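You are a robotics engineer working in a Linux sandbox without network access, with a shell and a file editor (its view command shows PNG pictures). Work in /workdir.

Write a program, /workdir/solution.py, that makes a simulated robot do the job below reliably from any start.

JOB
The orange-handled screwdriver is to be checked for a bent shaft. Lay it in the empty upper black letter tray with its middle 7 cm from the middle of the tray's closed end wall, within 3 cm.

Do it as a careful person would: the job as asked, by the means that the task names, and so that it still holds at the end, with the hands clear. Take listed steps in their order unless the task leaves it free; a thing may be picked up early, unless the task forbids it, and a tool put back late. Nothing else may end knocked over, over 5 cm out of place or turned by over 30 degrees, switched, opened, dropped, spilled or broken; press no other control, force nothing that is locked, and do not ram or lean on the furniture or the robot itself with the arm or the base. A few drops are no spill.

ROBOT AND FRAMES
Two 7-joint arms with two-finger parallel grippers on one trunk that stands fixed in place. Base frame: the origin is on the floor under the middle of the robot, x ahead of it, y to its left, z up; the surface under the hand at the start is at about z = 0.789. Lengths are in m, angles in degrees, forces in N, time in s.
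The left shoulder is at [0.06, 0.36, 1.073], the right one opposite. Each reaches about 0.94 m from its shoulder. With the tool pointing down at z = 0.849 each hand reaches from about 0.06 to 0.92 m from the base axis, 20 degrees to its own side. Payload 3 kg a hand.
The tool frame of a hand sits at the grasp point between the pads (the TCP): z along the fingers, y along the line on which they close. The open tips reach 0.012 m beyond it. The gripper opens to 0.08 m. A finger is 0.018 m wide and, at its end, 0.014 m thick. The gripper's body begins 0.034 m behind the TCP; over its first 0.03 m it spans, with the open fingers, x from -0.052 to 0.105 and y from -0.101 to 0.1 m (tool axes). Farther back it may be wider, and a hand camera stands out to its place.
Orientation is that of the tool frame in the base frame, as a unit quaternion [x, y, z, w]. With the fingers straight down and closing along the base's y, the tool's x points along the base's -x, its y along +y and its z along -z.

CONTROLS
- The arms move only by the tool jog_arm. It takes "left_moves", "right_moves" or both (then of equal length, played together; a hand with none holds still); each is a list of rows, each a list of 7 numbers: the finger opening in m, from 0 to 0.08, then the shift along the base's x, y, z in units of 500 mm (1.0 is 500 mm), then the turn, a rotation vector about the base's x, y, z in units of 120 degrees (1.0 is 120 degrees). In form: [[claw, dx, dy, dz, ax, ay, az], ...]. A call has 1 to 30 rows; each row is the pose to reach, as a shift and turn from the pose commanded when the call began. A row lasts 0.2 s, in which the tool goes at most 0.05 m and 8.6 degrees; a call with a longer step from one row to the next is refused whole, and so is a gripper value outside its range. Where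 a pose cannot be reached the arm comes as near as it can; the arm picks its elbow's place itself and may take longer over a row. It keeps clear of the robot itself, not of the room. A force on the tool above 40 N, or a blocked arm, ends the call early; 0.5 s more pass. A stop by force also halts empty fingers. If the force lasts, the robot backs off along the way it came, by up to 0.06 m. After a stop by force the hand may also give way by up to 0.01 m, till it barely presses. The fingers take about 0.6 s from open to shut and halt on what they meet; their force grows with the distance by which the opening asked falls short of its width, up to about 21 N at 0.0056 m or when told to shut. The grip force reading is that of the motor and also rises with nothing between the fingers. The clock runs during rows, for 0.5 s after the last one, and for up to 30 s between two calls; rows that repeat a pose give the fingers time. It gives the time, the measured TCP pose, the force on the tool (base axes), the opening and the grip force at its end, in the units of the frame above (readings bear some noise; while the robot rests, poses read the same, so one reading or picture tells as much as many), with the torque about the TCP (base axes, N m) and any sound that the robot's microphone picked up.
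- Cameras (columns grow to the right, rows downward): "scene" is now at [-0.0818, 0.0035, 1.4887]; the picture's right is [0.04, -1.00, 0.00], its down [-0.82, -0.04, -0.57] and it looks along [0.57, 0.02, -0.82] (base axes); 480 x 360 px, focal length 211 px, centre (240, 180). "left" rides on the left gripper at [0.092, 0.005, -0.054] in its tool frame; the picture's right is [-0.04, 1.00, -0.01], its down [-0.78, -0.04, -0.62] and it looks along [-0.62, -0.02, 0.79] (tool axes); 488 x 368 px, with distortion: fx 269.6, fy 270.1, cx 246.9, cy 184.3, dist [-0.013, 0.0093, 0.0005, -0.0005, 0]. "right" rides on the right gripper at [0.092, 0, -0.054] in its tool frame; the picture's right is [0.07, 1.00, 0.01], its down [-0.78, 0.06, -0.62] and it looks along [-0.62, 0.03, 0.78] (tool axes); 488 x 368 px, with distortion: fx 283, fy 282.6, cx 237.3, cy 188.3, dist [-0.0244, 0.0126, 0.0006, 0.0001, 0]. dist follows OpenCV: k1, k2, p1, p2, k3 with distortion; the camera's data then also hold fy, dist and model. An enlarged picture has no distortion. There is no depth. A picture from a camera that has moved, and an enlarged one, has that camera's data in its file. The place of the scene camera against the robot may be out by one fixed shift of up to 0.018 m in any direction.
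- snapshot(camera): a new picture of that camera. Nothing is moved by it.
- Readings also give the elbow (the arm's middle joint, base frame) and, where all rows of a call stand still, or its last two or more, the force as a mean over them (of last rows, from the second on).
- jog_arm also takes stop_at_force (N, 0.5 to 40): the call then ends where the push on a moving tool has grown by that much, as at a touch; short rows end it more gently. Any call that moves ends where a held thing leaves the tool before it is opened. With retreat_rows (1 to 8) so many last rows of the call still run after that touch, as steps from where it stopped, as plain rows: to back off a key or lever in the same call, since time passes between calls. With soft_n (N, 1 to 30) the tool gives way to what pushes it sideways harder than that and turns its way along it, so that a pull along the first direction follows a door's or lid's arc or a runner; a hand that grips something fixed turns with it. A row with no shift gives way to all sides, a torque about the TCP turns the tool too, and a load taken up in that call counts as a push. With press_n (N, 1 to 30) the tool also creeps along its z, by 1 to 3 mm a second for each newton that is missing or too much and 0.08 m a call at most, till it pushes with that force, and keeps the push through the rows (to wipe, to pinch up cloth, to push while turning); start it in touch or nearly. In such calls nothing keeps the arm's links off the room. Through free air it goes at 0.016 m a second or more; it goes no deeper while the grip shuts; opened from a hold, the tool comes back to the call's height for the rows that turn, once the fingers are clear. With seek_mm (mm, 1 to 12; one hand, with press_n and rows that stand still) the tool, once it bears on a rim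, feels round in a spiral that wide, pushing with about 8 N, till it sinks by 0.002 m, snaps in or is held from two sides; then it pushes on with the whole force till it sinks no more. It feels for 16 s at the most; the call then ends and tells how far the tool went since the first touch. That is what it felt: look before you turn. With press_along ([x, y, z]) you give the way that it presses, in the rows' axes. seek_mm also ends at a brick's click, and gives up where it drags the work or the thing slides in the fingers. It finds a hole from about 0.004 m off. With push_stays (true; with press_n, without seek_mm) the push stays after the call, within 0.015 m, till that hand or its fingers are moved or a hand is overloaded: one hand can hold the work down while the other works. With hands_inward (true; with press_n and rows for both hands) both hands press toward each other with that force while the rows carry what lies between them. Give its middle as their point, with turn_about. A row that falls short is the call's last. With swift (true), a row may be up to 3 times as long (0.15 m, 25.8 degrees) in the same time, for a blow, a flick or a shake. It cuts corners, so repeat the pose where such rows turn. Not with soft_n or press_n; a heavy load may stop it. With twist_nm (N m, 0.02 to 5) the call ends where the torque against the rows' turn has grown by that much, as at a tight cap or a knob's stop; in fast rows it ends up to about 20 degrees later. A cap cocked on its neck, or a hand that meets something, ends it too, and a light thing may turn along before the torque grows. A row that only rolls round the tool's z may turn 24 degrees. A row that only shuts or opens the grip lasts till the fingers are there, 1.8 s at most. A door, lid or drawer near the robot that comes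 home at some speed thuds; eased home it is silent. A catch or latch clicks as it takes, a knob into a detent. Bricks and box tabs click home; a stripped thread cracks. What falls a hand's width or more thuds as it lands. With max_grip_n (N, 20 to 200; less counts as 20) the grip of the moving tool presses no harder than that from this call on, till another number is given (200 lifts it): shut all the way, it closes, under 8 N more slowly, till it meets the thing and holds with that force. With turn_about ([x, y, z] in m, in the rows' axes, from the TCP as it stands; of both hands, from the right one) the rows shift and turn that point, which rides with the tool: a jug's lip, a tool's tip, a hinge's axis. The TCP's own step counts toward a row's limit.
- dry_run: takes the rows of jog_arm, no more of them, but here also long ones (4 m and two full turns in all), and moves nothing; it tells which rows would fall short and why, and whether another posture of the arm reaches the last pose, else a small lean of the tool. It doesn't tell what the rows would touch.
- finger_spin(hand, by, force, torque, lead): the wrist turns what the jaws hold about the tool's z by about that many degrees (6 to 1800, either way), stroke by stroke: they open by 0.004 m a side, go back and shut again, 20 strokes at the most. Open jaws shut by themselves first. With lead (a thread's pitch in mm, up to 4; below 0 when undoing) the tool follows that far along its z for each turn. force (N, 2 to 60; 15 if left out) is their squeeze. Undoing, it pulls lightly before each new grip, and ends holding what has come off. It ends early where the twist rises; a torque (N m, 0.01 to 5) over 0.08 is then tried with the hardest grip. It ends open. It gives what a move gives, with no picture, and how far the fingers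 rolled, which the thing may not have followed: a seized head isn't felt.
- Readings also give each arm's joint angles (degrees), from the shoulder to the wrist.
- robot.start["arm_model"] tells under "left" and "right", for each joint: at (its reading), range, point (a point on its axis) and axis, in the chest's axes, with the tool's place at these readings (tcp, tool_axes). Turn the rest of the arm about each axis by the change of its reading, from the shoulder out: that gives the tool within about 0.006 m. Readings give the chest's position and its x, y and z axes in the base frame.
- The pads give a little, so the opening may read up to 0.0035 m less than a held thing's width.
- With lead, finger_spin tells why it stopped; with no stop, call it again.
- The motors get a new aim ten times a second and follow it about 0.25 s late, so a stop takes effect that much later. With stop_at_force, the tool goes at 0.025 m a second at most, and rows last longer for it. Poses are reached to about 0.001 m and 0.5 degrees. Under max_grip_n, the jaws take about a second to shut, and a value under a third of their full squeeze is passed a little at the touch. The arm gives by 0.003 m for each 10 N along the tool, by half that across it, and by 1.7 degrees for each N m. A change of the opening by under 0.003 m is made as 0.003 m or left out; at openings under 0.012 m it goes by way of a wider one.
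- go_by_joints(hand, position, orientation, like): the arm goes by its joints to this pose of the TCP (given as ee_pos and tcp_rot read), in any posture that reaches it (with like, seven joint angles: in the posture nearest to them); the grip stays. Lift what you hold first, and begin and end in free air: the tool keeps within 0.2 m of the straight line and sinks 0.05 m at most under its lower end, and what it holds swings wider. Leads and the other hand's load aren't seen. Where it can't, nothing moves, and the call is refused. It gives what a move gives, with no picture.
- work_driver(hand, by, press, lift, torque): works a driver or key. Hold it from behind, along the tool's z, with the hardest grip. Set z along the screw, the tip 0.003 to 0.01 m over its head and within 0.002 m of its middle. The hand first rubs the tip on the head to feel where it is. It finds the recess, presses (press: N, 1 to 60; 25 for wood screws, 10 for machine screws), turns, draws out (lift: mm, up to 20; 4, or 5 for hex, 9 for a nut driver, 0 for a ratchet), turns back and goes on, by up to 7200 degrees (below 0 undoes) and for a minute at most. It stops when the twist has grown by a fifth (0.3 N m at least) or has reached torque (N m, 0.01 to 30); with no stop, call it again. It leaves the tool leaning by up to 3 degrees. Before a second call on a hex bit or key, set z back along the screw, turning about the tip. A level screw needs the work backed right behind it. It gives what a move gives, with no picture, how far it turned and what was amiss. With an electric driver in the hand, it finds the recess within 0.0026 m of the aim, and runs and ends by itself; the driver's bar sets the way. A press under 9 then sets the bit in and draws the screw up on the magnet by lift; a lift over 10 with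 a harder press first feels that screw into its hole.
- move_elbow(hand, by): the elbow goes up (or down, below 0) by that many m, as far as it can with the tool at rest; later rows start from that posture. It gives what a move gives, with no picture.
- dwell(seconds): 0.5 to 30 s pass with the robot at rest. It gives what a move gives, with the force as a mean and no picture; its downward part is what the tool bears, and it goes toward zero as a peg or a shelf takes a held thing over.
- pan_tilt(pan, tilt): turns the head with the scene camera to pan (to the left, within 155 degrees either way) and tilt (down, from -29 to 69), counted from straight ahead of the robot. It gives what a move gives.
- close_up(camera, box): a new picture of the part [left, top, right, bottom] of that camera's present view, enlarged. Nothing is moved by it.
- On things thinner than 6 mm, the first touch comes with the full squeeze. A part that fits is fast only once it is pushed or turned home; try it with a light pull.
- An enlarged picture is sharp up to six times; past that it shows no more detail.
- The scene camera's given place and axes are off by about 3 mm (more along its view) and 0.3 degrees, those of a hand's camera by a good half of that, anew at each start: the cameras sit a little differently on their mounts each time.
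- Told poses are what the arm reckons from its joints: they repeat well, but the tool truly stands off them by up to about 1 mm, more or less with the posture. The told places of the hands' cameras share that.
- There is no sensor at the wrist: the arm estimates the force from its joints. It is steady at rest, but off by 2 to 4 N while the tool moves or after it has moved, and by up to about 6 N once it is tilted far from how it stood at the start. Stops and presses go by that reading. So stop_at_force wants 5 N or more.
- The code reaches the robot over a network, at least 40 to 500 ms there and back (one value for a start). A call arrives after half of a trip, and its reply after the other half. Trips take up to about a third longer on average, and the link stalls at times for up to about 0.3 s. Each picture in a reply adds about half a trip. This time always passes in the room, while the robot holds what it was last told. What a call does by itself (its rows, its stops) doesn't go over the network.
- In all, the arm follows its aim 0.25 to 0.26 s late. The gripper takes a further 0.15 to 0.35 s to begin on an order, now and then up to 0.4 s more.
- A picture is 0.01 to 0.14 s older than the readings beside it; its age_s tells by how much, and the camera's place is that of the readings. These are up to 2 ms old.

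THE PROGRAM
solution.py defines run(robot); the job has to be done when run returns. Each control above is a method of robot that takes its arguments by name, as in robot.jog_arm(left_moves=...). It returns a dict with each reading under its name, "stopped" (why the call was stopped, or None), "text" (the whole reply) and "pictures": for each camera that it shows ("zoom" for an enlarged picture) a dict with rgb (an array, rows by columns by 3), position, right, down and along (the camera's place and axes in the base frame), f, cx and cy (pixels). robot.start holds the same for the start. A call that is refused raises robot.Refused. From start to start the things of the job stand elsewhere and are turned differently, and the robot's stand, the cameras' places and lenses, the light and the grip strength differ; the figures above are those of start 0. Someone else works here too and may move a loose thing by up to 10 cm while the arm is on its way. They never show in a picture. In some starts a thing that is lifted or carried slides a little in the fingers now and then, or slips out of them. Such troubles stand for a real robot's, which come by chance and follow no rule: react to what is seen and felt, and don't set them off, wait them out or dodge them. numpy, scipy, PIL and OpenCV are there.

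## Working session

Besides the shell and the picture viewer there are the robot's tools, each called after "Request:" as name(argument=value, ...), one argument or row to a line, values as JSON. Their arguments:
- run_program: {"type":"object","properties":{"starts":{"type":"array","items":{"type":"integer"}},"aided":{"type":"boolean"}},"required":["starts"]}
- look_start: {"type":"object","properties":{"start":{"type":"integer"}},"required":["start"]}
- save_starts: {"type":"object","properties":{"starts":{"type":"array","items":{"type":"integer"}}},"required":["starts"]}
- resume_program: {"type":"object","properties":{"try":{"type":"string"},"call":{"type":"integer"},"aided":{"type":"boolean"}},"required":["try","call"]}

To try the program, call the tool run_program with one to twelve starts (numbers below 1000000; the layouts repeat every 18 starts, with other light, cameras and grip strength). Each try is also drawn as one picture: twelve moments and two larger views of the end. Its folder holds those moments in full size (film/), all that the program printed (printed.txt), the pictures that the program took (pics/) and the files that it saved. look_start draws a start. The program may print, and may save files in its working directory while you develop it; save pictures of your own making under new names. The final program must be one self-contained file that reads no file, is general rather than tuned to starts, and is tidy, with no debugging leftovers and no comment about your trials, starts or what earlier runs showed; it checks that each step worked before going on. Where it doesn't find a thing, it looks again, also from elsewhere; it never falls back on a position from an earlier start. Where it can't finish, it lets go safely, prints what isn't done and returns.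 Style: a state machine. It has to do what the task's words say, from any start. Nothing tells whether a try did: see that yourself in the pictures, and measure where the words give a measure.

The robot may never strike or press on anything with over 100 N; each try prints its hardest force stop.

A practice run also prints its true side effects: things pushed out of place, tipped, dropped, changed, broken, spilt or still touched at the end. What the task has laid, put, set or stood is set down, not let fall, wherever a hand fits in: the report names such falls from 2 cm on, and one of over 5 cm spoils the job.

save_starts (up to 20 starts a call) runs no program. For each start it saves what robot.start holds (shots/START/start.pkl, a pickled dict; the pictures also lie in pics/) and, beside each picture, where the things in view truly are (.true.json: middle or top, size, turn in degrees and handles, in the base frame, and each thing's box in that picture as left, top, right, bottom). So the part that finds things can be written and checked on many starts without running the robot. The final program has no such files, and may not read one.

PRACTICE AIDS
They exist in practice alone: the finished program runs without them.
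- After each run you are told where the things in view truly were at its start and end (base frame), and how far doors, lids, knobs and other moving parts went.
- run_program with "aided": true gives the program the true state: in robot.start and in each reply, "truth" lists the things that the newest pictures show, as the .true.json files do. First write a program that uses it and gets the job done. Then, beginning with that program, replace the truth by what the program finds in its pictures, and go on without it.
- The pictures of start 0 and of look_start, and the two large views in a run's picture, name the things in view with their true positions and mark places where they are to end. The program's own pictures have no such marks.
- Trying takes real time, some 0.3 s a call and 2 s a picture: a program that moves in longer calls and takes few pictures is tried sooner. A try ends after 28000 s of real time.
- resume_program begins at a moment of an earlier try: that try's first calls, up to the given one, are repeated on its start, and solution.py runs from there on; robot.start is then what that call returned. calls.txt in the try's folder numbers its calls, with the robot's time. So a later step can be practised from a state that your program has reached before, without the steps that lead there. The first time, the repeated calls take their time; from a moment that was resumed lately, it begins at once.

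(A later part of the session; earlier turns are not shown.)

```bash
cd /workdir/dev; cat p4_arm.py p5_plan.py
```

```text
# ---------------------------------------------------------------- the robot

SIDE = {"left": 1, "right": -1}


class Setback(Exception):
    """A step did not work."""


class Arm:
    """One arm, moved along straight lines with the wrist kept within its range."""

    def __init__(self, robot, name):
        self.robot, self.name = robot, name
        self.reading = robot.start
        self.opening = FULLY_OPEN
        self.shoulder = np.array([0.06, 0.36 * SIDE[name], 1.073])
        self.camera_mount = self.pose.inverse() @ camera_of(robot.start["pictures"][name])
        self.load = None  # the screwdriver in the tool's frame, while it is held

    @property
    def pose(self):
        return Pose(np.array(self.reading[self.name + "_ee_pos"]),
                    Rotation.from_quat(self.reading[self.name + "_tcp_rot"]).as_matrix())

    @property
    def width(self):
        return self.reading[self.name + "_grip_width"]

    @property
    def held(self):
        return self.load.placed(self.pose @ self.load)

    def looking(self, eye, target):
        """The tool's pose that has the hand's camera look from eye at target."""
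        along = unit(target - eye)
        right = unit(np.cross(UP, along))
        return Pose(eye, np.c_[right, np.cross(along, right), along]) @ self.camera_mount.inverse()

    def yaw_and_lean(self, R):
        """Splits an orientation into a turn about the vertical, within the wrist's range, and a lean."""
        lean = unit(np.cross(-UP, R[:, 2])) * np.arccos(np.clip(-R[2, 2], -1, 1))
        yaw = heading(-Rotation.from_rotvec(-lean).apply(R[:, 0]))
        middle = -85 * SIDE[self.name]
        return (yaw - middle + 180) % 360 - 180 + middle, lean

    def strain(self, tool):
        """0 for a comfortable tool pose, 1 at the end of the elbow's or the wrist's range."""
        z = tool.R[:, 2]
        out = tool.p - 0.207 * z - self.shoulder
        stretch = np.linalg.norm(out - 0.088 * unit(out - z * (out @ z)))
        twist = abs(self.yaw_and_lean(tool.R)[0] - heading(out) + 45 * SIDE[self.name])
        return max(0, (stretch - 0.69) / 0.022, (0.33 - stretch) / 0.05, (twist - 150) / 25)

    def path(self, targets, step, degrees):
        """Poses along straight lines from the present pose through the targets."""
        poses = []
        for start, end in zip([self.pose, *targets], targets):
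            (yaw0, lean0), (yaw1, lean1) = self.yaw_and_lean(start.R), self.yaw_and_lean(end.R)
            angle = abs(yaw1 - yaw0) + np.degrees(np.linalg.norm(lean1 - lean0))
            count = int(max(np.linalg.norm(end.p - start.p) / step, angle / degrees)) + 1
            for t in np.arange(1, count + 1) / count:
                lean = Rotation.from_rotvec(lean0 + t * (lean1 - lean0)).as_matrix()
                R = lean @ turn("z", yaw0 + t * (yaw1 - yaw0)) @ FINGERS_DOWN
                poses.append(Pose(start.p + t * (end.p - start.p), R))
        return poses

    def rows(self, poses):
        turns = [Rotation.from_matrix(pose.R @ self.pose.R.T).as_rotvec(degrees=True) for pose in poses]
        rows = [np.r_[self.opening, (pose.p - self.pose.p) / 0.5, by / 120].tolist() for pose, by in zip(poses, turns)]
        return {self.name + "_moves": rows}

    def reaches(self, *targets):
        """Asks the robot whether the arm can pass through these poses."""
        try:
            return "fall short" not in self.robot.dry_run(**self.rows(self.path(targets, 0.3, 60)))["text"]
        except self.robot.Refused:
            return False

    def play(self, poses, **options):
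        """Goes through the poses; returns why the robot stopped early, or None."""
        for first in range(0, len(poses), 20):
            part = poses[first:first + 20]
            self.reading = self.robot.jog_arm(**self.rows(part), **options)
            if self.load and (self.width < self.load.thickness / 2 or "left the tool" in str(self.reading["stopped"])):
                self.load = None
                raise Setback("the screwdriver slipped out of the fingers")
            off = self.pose.inverse() @ part[-1]
            short = np.linalg.norm(off.p) > 0.008 or Rotation.from_matrix(off.R).magnitude() > 0.06
            if self.reading["stopped"] or short:
                LOG('  short %s %s' % (off.p.round(3), self.reading["text"][:300])) if not self.reading["stopped"] else 0
                return self.reading["stopped"] or "fell short"
        return None

    def move(self, *targets, step=0.035):
        stopped = self.play(self.path(targets, step, 7.5))
        if stopped:
            raise Setback(f"the {self.name} arm did not arrive: {stopped}")

    def feel(self, target, step=0.005, force=7):
        """Moves slowly and stops at a touch; returns whether it stopped early."""
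        return self.play(self.path([target], step, 3), stop_at_force=force) is not None

    def creep(self, target):
        """Moves slowly through a narrow place, where it should touch nothing."""
        if self.feel(target):
            raise Setback(f"the {self.name} hand met something on its way down")

    def wipe(self, target, force):
        self.play(self.path([target], 0.002, 3), press_n=force, press_along=[0, 0, -1])

    def regain_posture(self):
        """In free air, brings the elbow back up if it has wandered off, as it would hide the desk from the head."""
        now, at_start = (np.array(reading[self.name + "_joint angles"]) for reading in (self.reading, self.robot.start))
        if abs(now - at_start)[2] > 60 and not self.load:
            with contextlib.suppress(self.robot.Refused):
                self.reading = self.robot.go_by_joints(
                    hand=self.name, position=self.pose.p.tolist(), like=at_start.tolist(),
                    orientation=Rotation.from_matrix(self.pose.R).as_quat().tolist())
                LOG('  posture %s -> %s' % (now, self.reading[self.name + "_joint angles"]))

    def set_fingers(self, opening):
        self.opening = float(np.clip(opening, 0, FULLY_OPEN))
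        self.play([self.pose] * 4)


class Eyes:
    """The three cameras, with the errors found in their told poses."""

    def __init__(self, robot, arms):
        self.robot, self.arms = robot, {arm.name: arm for arm in arms}
        self.lenses = dict(robot.start["pictures"])
        self.errors = {}

    def turn_head(self, pan, tilt):
        self.robot.pan_tilt(pan=pan, tilt=tilt)
        self.lenses["scene"] = self.robot.snapshot(camera="scene")["pictures"]["scene"]

    def look(self, name, at=None, half_width=None):
        """A camera's whole view, or enlarged around a point; None if the point is out of its view."""
        lens = self.lenses[name]
        size = np.array(lens["rgb"].shape[1::-1])
        middle = half = size / 2
        if at is not None:
            arm = self.arms.get(name)
            x, y, z = (arm.pose @ arm.camera_mount if arm else camera_of(lens)).to_own(at)
            middle = np.array([lens["cx"], lens["cy"]]) + lens["f"] * np.array([x, y]) / max(z, 0.01)
            if (abs(middle - half) > half).any():
                return None
            half = size * np.clip(half_width * lens["f"] / z / size[0], 1 / 12, 1 / 2)
            middle = np.clip(middle, half, size - half)
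        box = np.r_[middle - half, middle + half].round().astype(int).tolist()
        picture = self.robot.close_up(camera=name, box=box)["pictures"]["zoom"]
        solids = [arm.pose.to_base(part) for arm in self.arms.values()
                  for part in fingers(arm.width) + (HAND_PARTS[:1] if arm.name == name else HAND_PARTS)]
        return View(name, picture, solids).corrected(self.errors)


# ---------------------------------------------------------------- planning

LEAST_ROOM = 0.007
AMPLE_ROOM = 0.013
TRAVEL_ROOM = 0.025
NUDGE_ALLOWANCE = 0.004
CLUTTER_HEIGHT = 0.03
GRIP_DEPTH = 0.005
GRASP_PLAY = 0.026
RELEASE_PLAY = 0.012

# A grip is the tool's pose in the screwdriver's frame. The hand may roll about the round handle with any grip.
# An interim pick only serves to lay the screwdriver where it can be taken better.
Pick = namedtuple("Pick", "arm opening grip roll interim")
Nudge = namedtuple("Nudge", "arm opening first last press")


def grip_at(driver, station, reverse, pitch):
    """The pads on either side of the handle; the hand's camera is over the cap or, in reverse, over the shaft."""
    R = turn("y", pitch - Driver.RESTING_DIP) @ turn("z", 180 * reverse) @ FINGERS_DOWN
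    return Pose(np.array([station * driver.length, 0, 0]) - GRIP_DEPTH * R[:, 2], R)


def tool_on(driver, grip, roll):
    return driver @ Pose(np.zeros(3), turn("x", roll)) @ grip


def leaning(away, lean, slant=0):
    """The hand with its flat side and camera facing that way, leaning over to it and slanted across it."""
    return turn("z", heading(away)) @ turn("x", slant) @ turn("y", lean) @ turn("z", 180) @ FINGERS_DOWN


def pushing_strokes(driver, away, travel):
    """Strokes that push the handle from behind, below its middle: cost, opening, first and last pose, press."""
    surface = spatial.cKDTree(driver.skin())
    level = driver.handle[2] - 0.45 * driver.radius
    # Cost, opening, station, offset, slant: both fingers as a fence, close together, one alone, slanted for reach.
    pushers = [(0, 0.3 * driver.length, -0.22, 0, 0), (0.2, 0.02, -0.22, 0, 0), (0.4, 0.02, -0.33, 0, 0),
               (0.5, FULLY_OPEN, -0.27, 0.047, 0), (0.5, FULLY_OPEN, -0.27, -0.047, 0),
               (0.8, 0.013, -0.33, 0, 18), (0.8, 0.013, -0.33, 0, -18)]
    for pusher, lean, gap in itertools.product(pushers, (0, 10, 18, 25, 30), (0.009, 0.005)):
        cost, opening, station, offset, slant = pusher
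        tips = np.vstack(fingers(opening))
        first, last = (Pose(driver.at([station, 0, 0]) - offset * R[:, 1], R).at_height(level - min(tips @ R[2]))
                       for R in (leaning(away, lean, slant), leaning(away, 0, slant)))
        behind = 0.06
        for _ in range(12):
            behind -= surface.query(first.to_base(tips) - behind * away)[0].min() - gap
        if behind > 0:
            yield (cost + 0.02 * lean + 120 * (0.009 - gap), opening, first.shifted(-behind * away),
                   last.shifted((travel - driver.thickness / 2 - 0.009) * away), 0)


def rolling_strokes(driver, away):
    """Strokes that roll the handle a little under the fingertips' edge, where no finger fits behind it."""
    edge, radius, end = np.array([0.009, 0, FINGERTIP]), driver.thickness / 2, np.radians(25)
    for lean, start in itertools.product((10, 20, 30, 40), np.radians([-35, -18, 0])):
        R = leaning(away, lean)
        first, last = (Pose(driver.at([-0.35, 0, 0]) - R @ edge
                            + radius * ((angle - start + np.sin(angle)) * away + np.cos(angle) * UP), R)
                       for angle in (start, end))
        yield 4 + 2.5 * start + 0.01 * lean + abs(away @ driver.R[:, 0]), 0.013, first, last, 8


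def tightness(room):
    """0 with ample room, 1 with the least that will do."""
    return max(0, (AMPLE_ROOM - room) / (AMPLE_ROOM - LEAST_ROOM))


def ranked(options, room):
    """Yields those (cost, ...) options that have room, the best first, with their tightness added to the cost."""
    queue = [(cost, index, False, rest) for index, (cost, *rest) in enumerate(options)]
    heapq.heapify(queue)
    while queue:
        cost, index, rated, rest = heapq.heappop(queue)
        if rated:
            yield cost, *rest
        elif (tight := tightness(room(*rest))) <= 1:
            heapq.heappush(queue, (cost + tight, index, True, rest))


@dataclass
class Planner:
    """Chooses poses and ways that keep the hand clear of the trays, the desk and what stands on it."""
    arms: list
    trays: Trays
    clutter: spatial.cKDTree = None

    def room(self, points):
        room = self.trays.wall_distance(points).min()
        if self.clutter is not None:
            above = np.maximum(points[:, 2] - self.trays.desk_z - CLUTTER_HEIGHT, 0)
            low = above < TRAVEL_ROOM
            room = np.hypot(self.clutter.query(points[low, :2])[0], above[low]).min(initial=room)
        return room

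    def room_for_hand(self, tool, opening):
        """The hand's least distance from all round it; the fingertips may just reach the ground."""
        body, tips = tool.to_base(HAND_BODY), tool.to_base(np.vstack(fingers(opening)))
        return min(self.room(np.vstack([body, tips])), self.trays.ground_distance(body).min(),
                   LEAST_ROOM + 0.002 + 2 * self.trays.ground_distance(tips).min())

    def over(self, tool):
        return tool.at_height(max(tool.p[2], self.trays.travel_z))

    def strain(self, arm, tool):
        return max(arm.strain(tool), arm.strain(self.over(tool)) - 0.25)

    def way(self, arm, target):
        """Poses that lead to the target above the trays, drawn back from the display as far as need be."""
        start = self.over(arm.pose)
        points = np.vstack([HAND_BODY[::3], *fingers(FULLY_OPEN)] + ([arm.load.skin()[::5]] if arm.load else []))
        ways = []
        for back in (0, 0.05, 0.1, 0.15, 0.2):
            stops = [start, *(pose.shifted(-back * self.trays.R[:, 0]) for pose in (start, target) if back), target]
            poses = arm.path(stops, 0.02, 6)[len(arm.path([start], 0.02, 6)) - 1:]
            rooms = [self.trays.wall_distance(pose.to_base(points)).min() for pose in poses]
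            ways.append((min(rooms), stops))
            if min(rooms) > min(TRAVEL_ROOM, 0.9 * rooms[0], 0.9 * rooms[-1]):
                break
        return max(ways, key=lambda way: way[0])[1]

    def lays(self, driver, interim):
        """Ways to lay the screwdriver down: cost, pose and the hand's roll.

        At the goal it lies aslant, as it fits neither along the tray nor well across. Interim places, in the
        tray's open half or on the desk beside it, serve for taking a better grip.
        """
        trays, floor = self.trays, self.trays.goal
        beside = np.sign(trays.to_own(driver.p)[1]) * (trays.HALF_WIDTH * trays.length + 0.13)
        if interim:
            ways = [(0, floor + trays.R @ [-back, aside, 0], side * angle, -8 * side) for back, aside, angle, side
                    in itertools.product((0.08, 0.13), (-0.015, 0, 0.015), (35, 50, 65), (1, -1))]
            ways += [(0.5 + ahead, trays.to_base([ahead, beside, 0]), angle, 0)
                     for ahead in (0, 0.06, 0.12) for angle in (0, 20, -20) if not trays.covers(driver.p)]
        else:
            ways = [(30 * back, floor - back * trays.R[:, 0], side * angle, -8 * side)
                    for back, angle, side in itertools.product((0, 0.005, 0.01), (50, 55, 60, 65), (1, -1))]
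        lays = []
        for cost, middle, angle, roll in ways:
            laid = Driver(middle, trays.R @ turn("z", angle), driver.length).resting(trays)
            room = self.room(laid.skin())
            if room > LEAST_ROOM and (not interim or laid.distance_to(driver) > 0.04):
                lays.append((cost + tightness(room), laid, roll))
        return lays

    def placings(self, arm, grip, lays):
        """Yields cost, tool pose and lay for the ways to lay the screwdriver down from this grip, the best first."""
        options = []
        for cost, laid, roll in lays:
            tool = tool_on(laid, grip, roll)
            if (strain := self.strain(arm, tool)) < 1:
                options.append((cost + 0.5 * strain, tool, laid))
        return ranked(options, lambda tool, laid: self.room_for_hand(tool, laid.thickness + RELEASE_PLAY))

    def placing(self, arm, grip, lays, by_way_of=()):
        """The best tool pose for laying the screwdriver down that the robot says it reaches, or None."""
        tools = (tool for _, tool, _ in itertools.islice(self.placings(arm, grip, lays), 2 if by_way_of else None))
        return next((tool for tool in tools if arm.reaches(*by_way_of, self.over(tool), tool)), None)

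    def pick(self, driver, interim=False):
        """The roomiest way for one hand to take the screwdriver so that it can lay it in the tray, or None."""
        lays = self.lays(driver, interim)
        pitches = (0, -10, 10, -20, 20, -30, 30, -40, 40) if interim else (0, 5, -5, 10, -10, 15, -15)
        plans = []
        for arm, reverse, pitch, station in itertools.product(self.arms, (0, 1), pitches, (-0.25, -0.33)):
            grip = grip_at(driver, station, reverse, pitch)
            options = []
            for roll, play in itertools.product((0, 8, -8, 14, -14), (GRASP_PLAY, RELEASE_PLAY)):
                tool = tool_on(driver, grip, roll)
                if (strain := self.strain(arm, tool)) < 1:
                    cost = 0.5 * strain + 0.003 * roll ** 2 + 20 * (GRASP_PLAY - play)
                    options.append((cost, tool, Pick(arm, driver.thickness + play, grip, roll, interim)))
            taking = next(ranked(options, lambda tool, pick: self.room_for_hand(tool, pick.opening)), None)
            laying = taking and next(self.placings(arm, grip, lays), None)
            if laying:
                swing = abs(arm.yaw_and_lean(taking[1].R)[0] - arm.yaw_and_lean(laying[1].R)[0])
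                cost = (taking[0] + laying[0] + 0.01 * abs(pitch) + 0.002 * swing + 0.15 * reverse
                        + 6 * abs(station + 0.25) + 0.5 * self.arms.index(arm))
                plans.append((cost, taking[1], taking[2]))
        for _, tool, pick in sorted(plans, key=lambda plan: plan[0])[:24]:
            if self.placing(pick.arm, pick.grip, lays, by_way_of=(self.over(tool), tool, self.over(tool))):
                return pick
        return None

    def hand_fits(self, driver):
        """Whether an upright hand has room round the handle."""
        inside = self.trays.covers(driver.handle)
        rolls, play, room = ((8, -8), RELEASE_PLAY, LEAST_ROOM) if inside else ((0,), GRASP_PLAY, 0.011)
        tools = [tool_on(driver, grip_at(driver, Driver.GRIP, reverse, 0), roll)
                 for reverse in (0, 1) for roll in rolls]
        return any(self.room_for_hand(tool, driver.thickness + play) > room for tool in tools)

    def push_needed(self, driver, away):
        """How far the screwdriver has to go that way to leave the hand room; None if it can't get there."""
        inside = self.trays.covers(driver.handle)
        least = min(self.room(driver.skin()), LEAST_ROOM) - 0.002
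        for travel in np.arange(0.02, 0.135, 0.01):
            moved = driver.shifted(travel * away)
            if self.room(moved.skin()) < least or self.trays.covers(moved.handle + 0.03 * away) != inside:
                return None
            if self.hand_fits(moved.shifted(-0.01 * away)):
                return travel
        return None

    def ways_out(self, driver):
        """The directions, each with its distance, in which the screwdriver can be moved to where a hand fits."""
        ahead, aside = self.trays.R[:, 0], self.trays.R[:, 1]
        for away in (aside, -aside, -ahead, driver.R[:, 1], -driver.R[:, 1]):
            toward_edge = away @ ahead < -0.4 and self.trays.to_own(driver.handle)[0] < 0
            travel = abs(away @ driver.R[:, 0]) < 0.8 and not toward_edge and self.push_needed(driver, away)
            if travel:
                yield away, travel

    def room_for_nudge(self, nudge):
        return NUDGE_ALLOWANCE + min(self.room_for_hand(tool, nudge.opening) for tool in (nudge.first, nudge.last))

    def nudge(self, driver):
        """The best stroke of the fingertips that moves the screwdriver out of a narrow place, or None."""
        options = []
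        for away, travel in self.ways_out(driver):
            strokes = [*pushing_strokes(driver, away, travel), *rolling_strokes(driver, away)]
            for cost, opening, first, last, press in strokes:
                for arm in self.arms:
                    if max(self.strain(arm, first), self.strain(arm, last)) < 1:
                        options.append((cost + self.arms.index(arm), Nudge(arm, opening, first, last, press)))
        for _, nudge in itertools.islice(ranked(options, self.room_for_nudge), 20):
            if nudge.arm.reaches(self.over(nudge.first), nudge.first, nudge.last):
                return nudge
        return None

    def next_step(self, driver):
        """A pick for the goal or else a nudge or an interim pick that leads toward one; None if there is none."""
        if self.hand_fits(driver):
            return self.pick(driver) or self.pick(driver, interim=True) or self.nudge(driver)
        return self.pick(driver) or self.nudge(driver) or self.pick(driver, interim=True)
```

```bash
cd /workdir/dev; cat p6_job.py
```

```text
# ---------------------------------------------------------------- the job

MOST_STEPS = 120
WELL_LAID = 0.018  # farther off than this, it is laid again if a hand can take it as it lies
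JUST_LAID = 0.024  # the 3 cm that are allowed, less the error of measuring
DESK_SEARCH_Z = 0.76
LOOKOUTS = {"left": (-0.2, 0.33, 0.4), "right": (-0.22, -0.42, 0.42)}


class Job:
    """The state machine: each state is a method that does one step, checks it and returns the next state."""

    def __init__(self, robot):
        self.setbacks = (Setback, robot.Refused)
        self.arms = [Arm(robot, "right"), Arm(robot, "left")]
        self.eyes = Eyes(robot, self.arms)
        self.trays = self.driver = self.clutter = None
        self.plan = self.lay = None
        self.doubted = None  # the sighting that the last close look did not bear out
        self.desk_felt = self.just_surveyed = False
        self.set_down_by_hand = False
        self.trouble = "it took too many steps"

    def run(self):
        state = self.survey
        for _ in range(MOST_STEPS):
            LOG(state.__name__, self)
            try:
                state = state()
            except self.setbacks as setback:
                print(f"{state.__name__}: {setback}")
                state = self.recover
            except (ArithmeticError, LookupError, ValueError) as error:
                self.trouble = f"the step {state.__name__} could not be worked out ({error})"
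                break
            if state is None:
                return
        self.give_up()

    @property
    def planner(self):
        return Planner(self.arms, self.trays, self.clutter)

    @property
    def carrier(self):
        return next((arm for arm in self.arms if arm.load), None)

    @property
    def miss(self):
        return np.linalg.norm((self.driver.p - self.trays.goal)[:2])

    def laid_within(self, distance):
        return self.set_down_by_hand and self.driver.lies_flat(self.trays) and self.miss < distance

    def other(self, arm):
        return self.arms[1 - self.arms.index(arm)]

    def travel(self, arm, target):
        arm.move(*self.planner.way(arm, target), step=0.025 if arm.load else 0.035)

    def take_lookout(self, arm):
        """Brings a hand well clear, to where its camera faces the trays."""
        target = arm.looking(self.trays.to_base(LOOKOUTS[arm.name]), self.trays.p + 0.06 * UP)
        if np.linalg.norm(target.p - arm.pose.p) > 0.03:
            if arm.pose.p[2] < self.trays.travel_z - 0.025:
                arm.move(self.planner.over(arm.pose))
            arm.opening = 0 if arm.load else FULLY_OPEN
            self.travel(arm, target)
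            arm.regain_posture()

    def take_lookouts(self):
        for arm in self.arms:
            self.take_lookout(arm)

    def trays_in_place(self, view):
        """Whether the view shows the trays where they were measured."""
        if self.just_surveyed:
            self.just_surveyed = False
            return True
        near, far = (fit_outline(self.trays, [view], [0.02, 0.02, 0, 0, 0, 0.1, 0], reaches)
                     for reaches in ((0.005,), (0.04, 0.02, 0.01, 0.005)))
        best = far if far.share > near.share + 0.08 else near
        LOG('  trays %s %.2f %.4f far %.2f' % (view.name, near.share, near.thing.distance_to(self.trays), far.share))
        return best.share > 0.7 and best.thing.distance_to(self.trays) < 0.007

    def driver_in_place(self, arm):
        """The screwdriver as the hand's camera shows it from close by; a setback if it seems to have been moved."""
        seen, share, _ = locate_driver(self.driver, [self.eyes.look(arm.name)], self.trays)
        LOG('  again %.2f d %.4f' % (share, seen.distance_to(self.driver)))
        found_twice = self.doubted and self.doubted.distance_to(self.driver) < 0.005
        if share > 0.6 and (found_twice or seen.distance_to(self.driver) < 0.009):
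            return seen
        if found_twice:
            return self.driver
        self.doubted = self.driver
        raise Setback("the screwdriver is no longer where it was")

    def survey(self):
        """Finds the trays with the head, then measures them with all three cameras."""
        if self.trays:
            self.take_lookouts()
        else:
            for arm in self.arms:
                arm.move(Pose(np.array([0.4, 0.4 * SIDE[arm.name], max(arm.pose.p[2], 1.15)]), FINGERS_DOWN))
        desk_z = self.trays.desk_z if self.desk_felt else DESK_SEARCH_Z
        for pan in (0, 20, -20, 40, -40):
            self.eyes.turn_head(pan, 46)
            self.eyes.errors = {}
            overview = self.eyes.look("scene", turn("z", pan) @ [0.65, 0, desk_z], 0.5)
            rough = spot_trays(overview, desk_z)
            if not rough:
                continue
            self.trays = rough
            self.take_lookouts()
            views = [overview] + [self.eyes.look(arm.name) for arm in self.arms]
            fit = measure_trays(rough, views)
            LOG('  share %.2f' % fit.share)
            if fit.share > 0.7:
                self.trays = fit.thing
                LOG('  before touch', self)
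                level = self.trays.at_height(desk_z if self.desk_felt else self.feel_desk_z())
                self.trays, _, self.eyes.errors = fit_outline(level, views, [0.03, 0.03, 0, 0, 0, 0.1, 0.06],
                                                              (0.015, 0.008, 0.005), fit.errors)
                self.just_surveyed = True
                return self.carry if self.carrier else self.find
        self.trouble = "the letter trays were not found"
        return self.give_up

    def feel_desk_z(self):
        """Touches the upper tray's floor lightly, as heights are felt better than they are seen."""
        trays = self.trays
        arm = min(self.arms, key=lambda arm: np.linalg.norm(arm.shoulder - trays.p))
        side = SIDE[arm.name]
        touch = Pose(trays.to_base([-0.015, -0.027 * side, 0]), trays.R @ turn("z", -90 * side) @ FINGERS_DOWN)
        touch = touch.at_height(trays.floor_z + FINGERTIP)
        self.travel(arm, touch.at_height(trays.rim_z + 0.04))
        arm.creep(touch.shifted(0.018 * UP))
        if not arm.feel(touch.shifted(-0.02 * UP), step=0.0015, force=6):
            raise Setback("the tray's floor is not where it was seen")
        self.desk_felt = True
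        return trays.desk_z + arm.pose.p[2] - touch.p[2]

    def searching_views(self):
        """Views of the desk round the trays, nearest places first: from the head, then from the hands."""
        places = self.trays.to_base([(x, y, 0.02) for x in (0, 0.22) for y in (-0.28, 0, 0.28, -0.56)])
        if self.driver:
            places = [self.driver.p, *sorted(places, key=lambda place: np.linalg.norm(place - self.driver.p))]
        for place in places:
            yield self.eyes.look("scene", place, 0.24)
        for x, y in itertools.product((0, 0.15), (-0.24, 0, 0.24)):
            arm = self.arms[int(y > 0)]
            target = arm.looking(self.trays.to_base([x - 0.1, y, 0.42]), self.trays.to_base([x, y, 0]))
            if arm.reaches(target):
                self.travel(arm, target)
                yield self.eyes.look(arm.name)
                self.take_lookouts()

    def look_from_above(self, place):
        """Brings the nearer hand over a place, as far as it has room and reach, and takes its view."""
        arm = self.arms[int(self.trays.to_own(place)[1] > self.trays.length / 2)]
        for back in np.arange(0.06, 0.3, 0.02):
            tool = Pose(place + self.trays.R @ [-back, 0, 0.2], self.trays.R @ FINGERS_DOWN)
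            if arm.strain(tool) < 0.5 and self.planner.room_for_hand(tool, FULLY_OPEN) > TRAVEL_ROOM:
                break
        self.travel(arm, tool)
        return self.eyes.look(arm.name)

    def inspect(self, view):
        """The screwdriver, if the view shows it and a second look bears that out; else None."""
        length = self.driver and self.driver.length
        spotted = spot_driver(view, self.trays, length)
        if not spotted:
            return None
        for nearer in (0, 0.12):
            above = self.look_from_above(spotted.p + nearer * unit(view.camera.p - spotted.p))
            guess = spotted if length else measure_length(spotted, above, self.trays)
            fit = measure_driver(guess, [view, above], self.trays)
            LOG('  driver share %.2f L %.3f -> %.3f' % (fit.share, spotted.length, fit.thing.length))
            if fit.share > 0.65 or merit(fit, above) > LEAST_MERIT:
                return fit.thing
        self.take_lookouts()
        return None

    def find(self):
        """Finds and measures the screwdriver, and tells whether the job is done."""
        self.take_lookouts()
        overview = self.eyes.look("scene", self.trays.to_base([0.03, -0.12, 0]), 0.5)
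        if not self.trays_in_place(overview):
            return self.survey
        for view in filter(None, self.searching_views()):
            driver = self.inspect(view)
            if driver:
                self.driver, self.clutter = driver, map_clutter(overview, self.trays, driver)
                return self.finish if self.laid_within(WELL_LAID) else self.choose
        self.trouble = "the screwdriver was not found"
        return self.give_up

    def choose(self):
        """Plans to take the screwdriver to its place or, failing that, to where it can be taken better."""
        self.plan = self.planner.pick(self.driver)
        if not self.plan:
            if self.laid_within(JUST_LAID):
                return self.finish
            self.take_lookouts()
            self.plan = self.planner.next_step(self.driver) or Planner(self.arms, self.trays).next_step(self.driver)
        if not self.plan:
            self.trouble = "no hand can get at the screwdriver"
            return self.give_up
        self.take_lookout(self.other(self.plan.arm))
        return self.nudge if isinstance(self.plan, Nudge) else self.grasp

    def nudge(self):
        """Moves the screwdriver with the fingertips toward a place where the hand fits round it."""
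        arm, arm.opening, first, last, press = self.plan
        above = first.shifted(0.01 * UP if press else -0.04 * first.R[:, 2])
        self.travel(arm, above.shifted(-0.02 * first.R[:, 2]).at_height(self.trays.travel_z))
        arm.creep(above)
        self.driver_in_place(arm)
        if press:
            arm.feel(first.shifted(-0.008 * UP), step=0.0015)
        else:
            arm.feel(first)
        if np.linalg.norm(arm.pose.p - first.p) > 0.012:
            raise Setback("the fingers met something before they were at the handle")
        last = last.shifted((arm.pose.p[2] - first.p[2]) * UP)
        LOG('  touch dz %.4f' % (arm.pose.p[2] - first.p[2]))
        if press:
            arm.wipe(last, press)
        else:
            arm.feel(last, step=0.004, force=10)
        arm.move(arm.pose.shifted(0.03 * UP), step=0.01)
        return self.find

    def grasp(self):
        """Comes down on the handle, makes sure from close by that it is still there, and shuts the fingers on it."""
        arm, arm.opening, grip, roll, _ = self.plan
        above = tool_on(self.driver, grip, roll).shifted(0.045 * UP)
        self.travel(arm, self.planner.over(above))
        arm.creep(above)
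        seen = self.driver_in_place(arm)
        tool = tool_on(seen, grip, roll)
        arm.creep(tool.shifted(-0.028 * tool.R[:, 2]))
        if arm.feel(tool, step=0.004) and np.linalg.norm(arm.pose.p - tool.p) > 0.004:
            raise Setback("the fingers met something before they were round the handle")
        arm.set_fingers(0)
        LOG('  width %.4f of %.4f' % (arm.width, self.driver.thickness))
        if not 0.7 < arm.width / seen.thickness < 1.25:
            arm.set_fingers(self.plan.opening)
            raise Setback("the fingers did not shut on the handle")
        arm.load = seen.placed(grip.inverse())
        self.set_down_by_hand = False
        LOG('  gripped', self.eyes.look(arm.name) and None)
        return self.carry

    def plan_lay(self, arm):
        """Chooses where the hand goes to lay down what it holds; returns whether there is such a place."""
        for interim in (self.plan.interim, True):
            self.lay = self.planner.placing(arm, arm.load.inverse(), self.planner.lays(arm.held, interim))
            if self.lay:
                self.plan = self.plan._replace(interim=interim)
                return True
        self.trouble = "the hand has no room to lay the screwdriver down"
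        return False

    def carry(self):
        """Lifts the screwdriver and brings it over its place; allows for a slide in the fingers or moved trays."""
        arm = self.carrier
        arm.move(self.planner.over(arm.pose), step=0.02)
        if not self.plan_lay(arm):
            return self.give_up
        self.travel(arm, self.planner.over(self.lay))
        seen = measure_slide(arm.held, self.eyes.look(arm.name))
        if seen.distance_to(arm.held) > 0.005:
            arm.load = seen.placed(arm.pose.inverse() @ seen)
            return self.carry
        return self.set_down if self.trays_in_place(self.eyes.look(self.other(arm).name)) else self.survey

    def set_down(self):
        """Lowers the screwdriver till it is felt to bear, and lets go."""
        arm = self.carrier
        if not arm.feel(self.lay.shifted(0.008 * UP)) and not arm.feel(self.lay.shifted(-0.008 * UP), 0.001, 6):
            raise Setback("the screwdriver met no ground")
        LOG('  dz %.4f' % (arm.pose.p[2] - self.lay.p[2]))
        if arm.pose.p[2] - self.lay.p[2] > (0.03 if self.plan.interim else 0.015):
            self.plan = self.plan._replace(interim=True)
            raise Setback("the screwdriver met something above its place")
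        self.let_go(arm)
        self.set_down_by_hand = True
        return self.find

    def let_go(self, arm):
        self.driver, arm.load = arm.held, None
        arm.move(arm.pose.shifted(0.001 * UP))
        arm.set_fingers(self.driver.thickness + RELEASE_PLAY)
        arm.move(arm.pose.shifted(-0.03 * arm.pose.R[:, 2]), step=0.01)

    def recover(self):
        """Goes on from what is known after a step that did not work."""
        if not self.desk_felt:
            return self.survey
        return self.carry if self.carrier else self.find

    def finish(self):
        self.take_lookouts()
        print(f"Done: the screwdriver lies in the upper tray, {100 * self.miss:.1f} cm from the place asked for.")

    def give_up(self):
        """Puts back what is held, brings the hands clear and says what is not done."""
        arm = self.carrier
        if arm:
            back = tool_on(self.driver, arm.load.inverse(), self.plan.roll)
            with contextlib.suppress(*self.setbacks):
                self.travel(arm, self.planner.over(back))
            with contextlib.suppress(*self.setbacks):
                if arm.load and arm.feel(arm.pose.at_height(self.trays.desk_z), step=0.003):
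                    self.let_go(arm)
        if self.trays:
            with contextlib.suppress(*self.setbacks):
                self.take_lookouts()
        print(f"Not done: the screwdriver is not laid at its place in the upper tray, as {self.trouble}.")


def run(robot):
    Job(robot).run()
```

```bash
cd /workdir/dev; cat p3_vision.py
```

```text
# ---------------------------------------------------------------- vision

HAND_CAMERA_SPREAD = [0.0018, 0.0018, 0.0028, 0.003, 0.003, 0.003]
CAMERA_SPREAD = {"scene": [0.012] * 3 + [0.005] * 3, "left": HAND_CAMERA_SPREAD, "right": HAND_CAMERA_SPREAD}
LEAST_MERIT = 0.78
Fit = namedtuple("Fit", "thing share errors")


def camera_of(picture):
    axes = Rotation.from_matrix(np.c_[picture["right"], picture["down"], picture["along"]])
    return Pose(np.array(picture["position"], float), axes.as_matrix())


class View:
    """An undistorted picture with its camera; solids (convex point sets) hide parts of it."""

    def __init__(self, name, picture, solids):
        self.name = name
        self.camera = self.told_camera = camera_of(picture)
        self.f = picture["f"]
        self.centre = np.array([picture["cx"], picture["cy"]]) - 0.5
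        self.rgb = cv2.GaussianBlur(np.asarray(picture["rgb"], np.float32), (0, 0), 0.8)
        self.light = np.log(self.rgb.max(-1) + 12)
        self.warmth = self.rgb[..., 0] - self.rgb[..., 2]
        self.free = 1 - cv2.dilate(self.shadow(solids), np.ones((15, 15), np.uint8))

    def past(self, trays, point):
        """The view without the parts in which the trays' walls stand in front of that point."""
        view, hiding = copy.copy(self), []
        for plate in map(trays.at, trays.plates()):
            normal = np.cross(plate[1] - plate[0], plate[2] - plate[0])
            if (normal @ (point - plate[0])) * (normal @ (self.camera.p - plate[0])) < 0:
                hiding.append(plate)
        view.free = self.free * (1 - cv2.dilate(self.shadow(hiding), np.ones((7, 7), np.uint8)))
        return view

    def corrected(self, errors):
        """The view with its camera shifted and turned by its entry in errors."""
        if self.name not in errors:
            return self
        view, error = copy.copy(self), errors[self.name]
        view.camera = self.told_camera @ Pose(error[:3], Rotation.from_rotvec(error[3:]).as_matrix())
        return view

    def project(self, points):
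        own = self.camera.to_own(points)
        return self.centre + self.f * own[..., :2] / np.maximum(own[..., 2:], 0.01)

    def pixels_per_metre(self, points):
        return self.f / np.maximum(self.camera.to_own(points)[..., 2], 0.03)

    def shadow(self, solids):
        mask = np.zeros(self.rgb.shape[:2], np.float32)
        for solid in solids:
            ahead = solid[self.camera.to_own(solid)[:, 2] > 0.01]
            if len(ahead) > 2:
                hull = cv2.convexHull(np.round(self.project(ahead) * 8).astype(np.int32))
                cv2.fillConvexPoly(mask, hull, 1, shift=3)
        return mask

    @staticmethod
    def sample(image, pixels):
        """The image's values at these pixels; 0 outside it."""
        if image.ndim == 3:
            return np.stack([View.sample(channel, pixels) for channel in np.moveaxis(image, -1, 0)], -1)
        return ndimage.map_coordinates(image, [pixels[..., 1], pixels[..., 0]], order=1)


def ramp(values, zero, one):
    return np.clip((values - zero) / (one - zero), 0, 1)


def outline(thing, view):
    """The thing's visible outline: its points in proportions, their pixels and outward normals."""
    points, directions = thing.contour(view.camera.p)
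    pixels = view.project(thing.at(points))
    normals = unit(view.project(thing.at(points + 1e-4 * directions)) - pixels)[:, ::-1] * [1, -1]
    mask = view.shadow(thing.at(plate) for plate in thing.plates())
    ahead, behind = (sum(view.sample(mask, pixels + way * k * normals) for k in (1, 2)) for way in (1, -1))
    normals[ahead > behind] *= -1
    seen = (view.sample(mask, pixels + 2 * normals) < 0.2) & (view.sample(view.free, pixels) > 0.99)
    return points[seen], pixels[seen], normals[seen]


def has_band_colour(driver, view, stations, pixels):
    """Whether the pixels are orange or dull, as the handle is at these stations."""
    colours = DriverSamples(view, driver.handle[None], driver.R[:, :1].T, driver.length).bands()
    cap, grip, collar = (colour[0, 0] - colour[0, 2] for colour in colours)
    warm = (view.sample(view.warmth, pixels) - grip) / max(cap - grip, collar - grip, 30)
    orange = (stations < -0.44) | ((stations > -0.08) & (stations < 0.012))
    dull = (stations > -0.39) & (stations < -0.15)
    return ~(orange & (warm < 0.2)) & ~(dull & (warm > 0.6))


def match_edges(thing, view, reach):
    """Seeks an edge within reach (m) of each outline point. Gives points, normals, edge pixels and outline size."""
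    points, pixels, normals = outline(thing, view)
    if not len(points):
        return points, normals, pixels, 0
    span = np.maximum(reach * view.pixels_per_metre(thing.at(points)), 2.5)[:, None]
    steps = np.arange(-int(span.max()) - 2, int(span.max()) + 2.1, 0.5)
    probes = pixels[:, None] + steps[:, None] * normals[:, None]
    colours = view.sample(view.rgb, probes)
    allowed = (abs(steps) <= span) & (ndimage.minimum_filter1d(view.sample(view.free, probes), 9, axis=1) > 0.99)
    if isinstance(thing, Trays):
        strength = np.maximum(np.gradient(colours.mean(-1), 0.5, axis=1), 0)
    else:
        strength = 70 * np.linalg.norm(np.gradient(np.log(colours + 30), 0.5, axis=1), axis=-1)
        allowed &= has_band_colour(thing, view, points[:, :1], probes - 2.5 * normals[:, None])
    strength = ndimage.gaussian_filter1d(strength, 1.2, axis=1)
    peaks = strength * (strength == ndimage.maximum_filter1d(strength, 3, axis=1)) * allowed
    best = (peaks * np.exp(-(steps / span) ** 2)).argmax(1)
    found = np.flatnonzero(peaks[np.arange(len(best)), best] > 2.5)
    before, top, after = (strength[found, best[found] + k] for k in (-1, 0, 1))
    offset = steps[best[found]] + 0.25 * (after - before) / (2 * top - before - after + 1e-6)
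    return points[found], normals[found], pixels[found] + offset[:, None] * normals[found], len(points)


def fit_outline(guess, views, spread, reaches, errors=None):
    """Fits a thing's outline to the edges in the views.

    spread tells how far each change of Thing.varied is expected to go (0 holds it). errors holds a first guess
    for each camera whose told pose is to be corrected too. Gives the thing, the share of its outline that lies
    on an edge and the cameras' errors.
    """
    names = list(errors or {})
    spread = np.concatenate([spread] + [CAMERA_SPREAD[name] for name in names])
    loose = np.flatnonzero(spread)

    def unpack(x):
        change = np.zeros(len(spread))
        change[loose] = x * spread[loose]
        return guess.varied(change), dict(zip(names, change[7:].reshape(-1, 6)))

    def misses(x):
        thing, errors = unpack(x)
        parts = []
        for view, (points, normals, edges, _) in zip(views, matches):
            off = ((view.corrected(errors).project(thing.at(points)) - edges) * normals).sum(1)
            parts.append(off / np.hypot(0.6, 0.0007 * view.pixels_per_metre(guess.at(points))))
        return np.concatenate(parts)

    def residuals(x, soft):
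        miss = misses(x)
        return np.r_[0.4 * soft * np.sign(miss) * np.sqrt(np.log1p((miss / soft) ** 2)), x]

    x = np.concatenate([np.zeros(7)] + [errors[name] for name in names])[loose] / spread[loose]
    thing, errors = unpack(x)
    for reach in reaches:
        matches = [match_edges(thing, view.corrected(errors), reach) for view in views]
        x = optimize.least_squares(residuals, x, args=(max(1.0, reach / 0.004),), max_nfev=8).x
        thing, errors = unpack(x)
    return Fit(thing, (abs(misses(x)) < 2.5).sum() / max(30, sum(match[3] for match in matches)), errors)


def spot_trays(view, desk_z):
    """The trays as one picture shows them if the desk is at desk_z, or None."""
    along, across = np.linspace(-0.33, 0.42, 6), np.linspace(-0.28, 0.28, 5)
    inside = ([(x, y, Trays.RIM) for x in along for y in (-0.32, 0, 0.32)]
              + [(x, y, z) for y in across for x, z in ((0.44, Trays.RIM), (-0.44, Trays.FLOOR))])
    around = [(x, y) for x in along for y in (-0.43, 0.43)] + [(x, y) for y in across for x in (-0.56, 0.58)]
    places = np.mgrid[0.3:1.0:0.015, -0.6:0.6:0.015].reshape(2, -1).T
    places = np.c_[places, np.full(len(places), desk_z)]
    dark = (ndimage.maximum_filter(view.light, 9) < np.percentile(view.light, 35)).astype(float)
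    places = places[view.sample(dark, view.project(places + 0.09 * UP)) > 0.5]
    if not len(places):
        return None
    guesses = []
    for yaw, length in itertools.product(range(-32, 33, 8), (0.27, 0.3, 0.33, 0.36)):
        model = Trays(np.zeros(3), turn("z", yaw), length)

        def light(points):
            return view.sample(view.light, view.project(places[:, None] + model.at(points)))

        within = light(inside)
        beyond = np.maximum(*(light([(x, y, z) for x, y in around]) for z in (0, Trays.RIM)))
        score = np.where(within.min(1) > 0, beyond.mean(1) - 1.5 * within.mean(1), -np.inf)
        guesses.append((score.max(), model.shifted(places[score.argmax()])))
    guesses.sort(key=lambda guess: -guess[0])
    fits = [fit_outline(guess, [view], [0.03, 0.03, 0, 0, 0, 0.2, 0.1], (0.025, 0.012, 0.006))
            for _, guess in guesses[:4]]
    trays, share, _ = max(fits, key=lambda fit: fit.share)
    return trays if share > 0.55 else None


def measure_trays(rough, views):
    """Settles the trays' distance from the first view's camera, and all else, by the other views."""
    eye = views[0].camera.p
    spread = [0.03, 0.03, 0.03, 0, 0, 0.1, 0.06]
    guesses = [Trays(eye + k * (rough.p - eye), rough.R, k * rough.length) for k in np.arange(0.86, 1.15, 0.035)]
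    errors = {view.name: np.zeros(6) for view in views}
    fits = [fit_outline(guess, views, spread, (0.03, 0.018, 0.01, 0.005), errors) for guess in guesses]
    return max(fits, key=lambda fit: fit.share)


class DriverSamples:
    """What a view shows on and beside the screwdriver, for many supposed handle places and axes at once."""
    BANDS = ((-0.475, -0.45), (-0.37, -0.3, -0.23, -0.17), (-0.07, -0.04, -0.01))

    def __init__(self, view, handles, axes, length):
        self.view, self.handles, self.length = view, handles, length
        sides = unit(np.cross(view.camera.p - handles, axes))
        self.frames = np.stack([axes, sides, np.cross(axes, sides)], 1)

    def pixels(self, points):
        """The pixels of points given in proportions: along, aside and toward the camera."""
        offsets = (np.asarray(points) - [Driver.GRIP, 0, 0]) * self.length
        return self.view.project(self.handles[:, None] + offsets @ self.frames)

    def around(self, stations, degrees, gap=0.0):
        radii = np.interp(stations, *Driver.PROFILE.T) + gap
        return self.pixels([(x, r * np.sin(a), r * np.cos(a))
                            for x, r in zip(stations, radii) for a in np.radians(degrees)])

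    def promising(self):
        """A quick first test: both ends warmer than the grip."""
        pixels = self.around((-0.47, Driver.GRIP, Driver.COLLAR), [0])
        cap, grip, collar = self.view.sample(self.view.warmth, pixels).T
        return np.minimum(cap, collar) > np.maximum(grip + 20, 35)

    def bands(self):
        """The colours of the cap, the grip and the collar."""
        return [np.median(self.view.sample(self.view.rgb, self.around(band, (-45, -15, 15, 45))), 1)
                for band in self.BANDS]

    def handle_likeness(self):
        """0 to 1: two orange ends with an even, darker grip between them, set off from what lies beside."""
        view = self.view
        cap, grip, collar = colours = self.bands()
        fitting = []
        for red, green, blue in (cap.T, collar.T):
            hue = (green - blue) / np.maximum(red - blue, 1)
            fitting += [ramp(red / (grip.max(1) + 5), 1.1, 1.5), ramp(hue, -0.05, 0.12), ramp(hue, 0.85, 0.65),
                        ramp((red - blue - grip[:, 0] + grip[:, 2]) / (red + 10), 0.05, 0.22)]
        span = np.maximum((cap + collar) / 2 - grip, [1, -255, -255])
        even, set_off = [], []
        for band, colour in zip(self.BANDS, colours):
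            on = view.sample(view.rgb, self.around(band, (-55, -20, 20, 55)))
            strayed = abs(((on - colour[:, None]) * span[:, None]).sum(-1)) / (span ** 2).sum(-1, keepdims=True)
            even.append(ramp(strayed, 0.7, 0.25).mean(1))
            sides = []
            for side in (-90, 90):
                pixels = self.around(band, [side], 0.028)
                contrast = np.linalg.norm(np.log((view.sample(view.rgb, pixels) + 20) / (colour[:, None] + 20)), axis=-1)
                sides.append(np.where(view.sample(view.free, pixels) > 0.5, ramp(contrast, 0.1, 0.6), 0.5).mean(1))
            set_off.append(np.minimum(*sides))
        return np.min(fitting, 0) * np.mean(even, 0) * np.mean(set_off, 0)

    def shaft_likeness(self):
        """0 to 1: a thin line that runs on from the collar; hidden parts count a little."""
        offsets = (-0.04, 0.04, -0.009, 0, 0.009)
        pixels = self.pixels([(x, y, 0) for x in np.linspace(0.1, 0.46, 9) for y in offsets]).reshape(-1, 9, 5, 2)
        tones = np.log(self.view.sample(self.view.rgb, pixels) + 20)
        left, right, on = tones[:, :, :1], tones[:, :, 1:2], tones[:, :, 2:]
        contrast = np.minimum(np.linalg.norm(on - left, axis=-1), np.linalg.norm(on - right, axis=-1)).mean(-1)
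        seen = self.view.sample(self.view.free, pixels).min(-1) > 0.5
        return np.where(seen, ramp(contrast, 0.1, 0.5), 0.3).mean(1)

    def likeness(self):
        return self.handle_likeness() * (0.5 + 0.5 * self.shaft_likeness())


def merit(fit, view):
    """How well both the outline and the colours of a fitted screwdriver agree with the view."""
    driver = fit.thing
    likeness = DriverSamples(view, driver.handle[None], driver.R[:, :1].T, driver.length).likeness()[0]
    return fit.share + 0.5 * likeness if likeness > 0.12 else fit.share / 2


def pairs(first, second):
    """Every row of the first array with every row of the second."""
    return np.repeat(first, len(second), 0), np.tile(second, (len(first), 1))


def spot_driver(view, trays, length=None):
    """The screwdriver as one picture shows it, supposing that it rests on the desk or in the tray, or None."""
    places = trays.to_base(np.mgrid[-0.33:0.45:0.006, -0.7:0.45:0.006, 0:1].reshape(3, -1).T)
    places[:, 2] = trays.ground_z(places) + Driver.RADIUS * (length or 0.2)
    places = places[trays.wall_distance(places) > 0.005]
    pixels = view.project(places)
    behind = (view.sample(view.shadow(map(trays.at, trays.plates())), pixels) > 0.5) & ~trays.covers(places)
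    places = places[(view.sample(view.free, pixels) > 0.5) & ~behind & (view.sample(view.warmth, pixels) < 70)]
    sizes = [length] if length else [0.175, 0.2, 0.225]
    guesses = []
    for yaw, size in itertools.product(range(0, 360, 10), sizes):
        axes = np.tile(Driver.axis(yaw), (len(places), 1))
        kept = DriverSamples(view, places, axes, size).promising()
        if kept.any():
            scores = DriverSamples(view, places[kept], axes[kept], size).handle_likeness()
            guesses += [(scores[i], Driver.along(places[kept][i], axes[0], size)) for i in np.argsort(-scores)[:12]]
    distinct = []
    for score, guess in sorted(guesses, key=lambda guess: -guess[0]):
        if score > 0.12 and len(distinct) < 16 and all(guess.distance_to(other) > 0.02 for other in distinct):
            distinct.append(guess)
    guesses = [sharpen_guess(view, guess, size) for guess in distinct for size in sizes]
    fits = [settle_driver(guess.resting(trays), [view], trays, resize=not length)
            for score, guess in sorted(guesses, key=lambda guess: -guess[0])[:3 + 2 * len(sizes)] if score > 0.22]
    DEBUG[:] = [(round(2 * (merit(fit, view) - fit.share), 2), round(fit.share, 2), fit.thing) for fit in fits]
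    best = max(fits, key=lambda fit: merit(fit, view), default=None)
    return best.thing if best and merit(best, view) > LEAST_MERIT else None


def sharpen_guess(view, guess, length):
    """The likest resting screwdriver of that length near a rough guess, with its likeness."""
    yaw = heading(guess.R[:, 0])
    shifts = np.mgrid[-0.008:0.009:0.004, -0.004:0.005:0.002, 0:1].reshape(3, -1).T @ turn("z", yaw).T
    handles, axes = pairs(guess.handle + shifts, [Driver.axis(yaw + by) for by in np.arange(-12, 13, 1.5)])
    scores = DriverSamples(view, handles, axes, length).likeness()
    return scores.max(), Driver.along(handles[scores.argmax()], axes[scores.argmax()], length)


def settle_driver(guess, views, trays, resize=False, tilt=False):
    """Fits the screwdriver's place and heading near a guess; also its length with resize, height and dip with tilt."""
    spread = [0.01, 0.01, 0.01 * tilt, 0, 0.1 * tilt, 0.1, 0.08 * resize]
    return fit_outline(guess, [view.past(trays, guess.handle) for view in views], spread, (0.008, 0.005, 0.003, 0.003))


def locate_driver(guess, views, trays, resize=False, tilt=False):
    """The best of the fits from the guess and from either side of it, as one fit may catch a shadow's edge."""
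    guesses = [guess.shifted(aside * guess.R[:, 1]) for aside in (0, -0.007, 0.007)]
    return max((settle_driver(guess, views, trays, resize, tilt) for guess in guesses), key=lambda fit: fit.share)


def propped_guesses(spotted, first, second):
    """Raised and slanted poses that look like the spotted one in the first view and fit the second view best."""
    ray = unit(spotted.handle - first.camera.p)
    across = unit(spotted.R[:, 0] - ray * (ray @ spotted.R[:, 0]))
    handles, axes = pairs(spotted.handle - np.outer(np.arange(-0.01, 0.2, 0.004), ray),
                          unit(across + np.outer(np.tan(np.radians(np.arange(-64, 65, 4))), ray)))
    guesses = []
    for index in np.argsort(-DriverSamples(second, handles, axes, spotted.length).likeness())[:60]:
        guess = Driver.along(handles[index], axes[index], spotted.length)
        if all(guess.distance_to(other) > 0.008 for other in guesses):
            guesses.append(guess)
    return guesses[:6]


def measure_length(spotted, view, trays):
    """The spotted screwdriver with its length checked in a closer view; glints tend to make it look shorter."""
    guesses = [spotted.resized(scale * spotted.length).resting(trays) for scale in (0.92, 1, 1.1)]
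    length = np.median([locate_driver(guess, [view], trays, resize=True).thing.length for guess in guesses])
    return spotted.resized(np.clip(spotted.length, length, 1.025 * length)).resting(trays)


def measure_driver(spotted, views, trays):
    """Tells by two views whether the screwdriver spotted in the first lies flat; if so the second places it."""
    flat = locate_driver(spotted, views[1:], trays)
    if flat.share > 0.85 and flat.thing.distance_to(spotted) < 0.01:
        return flat
    fits = [locate_driver(guess, views, trays, tilt=True) for guess in propped_guesses(spotted, *views)]
    free = max(fits, key=lambda fit: fit.share)
    if not free.thing.lies_flat(trays) and free.share > max(0.65, flat.share - 0.05):
        return free
    return max(flat, locate_driver(free.thing.resting(trays), views[1:], trays), key=lambda fit: fit.share)


def orange_parts(driver, view):
    """Where the view would show the handle's orange ends."""
    mask = np.zeros(view.rgb.shape[:2])
    parts = [(driver.at(driver.rings(np.linspace(first, last, 8))).reshape(-1, 3), orange)
             for first, last, orange in ((-0.5, -0.42, 1), (-0.42, -0.1, 0), (-0.1, 0.014, 1))]
    for points, orange in sorted(parts, key=lambda part: -np.linalg.norm(part[0].mean(0) - view.camera.p)):
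        mask[view.shadow([points]) > 0.5] = orange
    return mask


def measure_slide(held, view):
    """The held screwdriver, slid along its axis to where the hand's camera shows its orange ends."""
    guesses = [held.shifted(slide * held.R[:, 0]) for slide in np.linspace(-0.03, 0.03, 31)]
    region = view.shadow([np.vstack([guesses[0].skin(), guesses[-1].skin()])]) * view.free > 0.5
    if not region.any():
        return held
    masks = np.array([orange_parts(guess, view)[region] for guess in guesses])
    warmth = view.warmth[region]
    match = unit(masks - masks.mean(1, keepdims=True)) @ unit(warmth - warmth.mean())
    LOG('  slide %d mm %.2f (0: %.2f)' % (2 * match.argmax() - 30, match.max(), match[15]))
    return guesses[match.argmax()] if match.max() > max(0.6, match[len(match) // 2] + 0.15) else held


def map_clutter(view, trays, driver):
    """The points of the desk beside and behind the trays that large dark things take up, such as the keyboard."""
    nearest = -trays.length / 2 - 0.02
    cells = trays.to_base(np.moveaxis(np.mgrid[nearest:0.4:0.005, -0.7:0.5:0.005, 0:1][..., 0], 0, -1))
    feet, tops = view.project(cells), view.project(cells + 0.02 * UP)
    known = cv2.dilate(view.shadow([driver.skin(), *map(trays.at, trays.plates())]), np.ones((5, 5), np.uint8))
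    dark = ndimage.grey_opening(view.light, 5) < np.percentile(view.sample(view.light, feet), 75) - 0.6
    dark = dark * view.free * (1 - known)
    taken = np.minimum(view.sample(dark, feet), view.sample(dark, tops)) > 0.5
    large = ndimage.binary_propagation(ndimage.distance_transform_edt(taken) > 8, mask=taken)
    return spatial.cKDTree(cells[large][:, :2])

DEBUG = []
```

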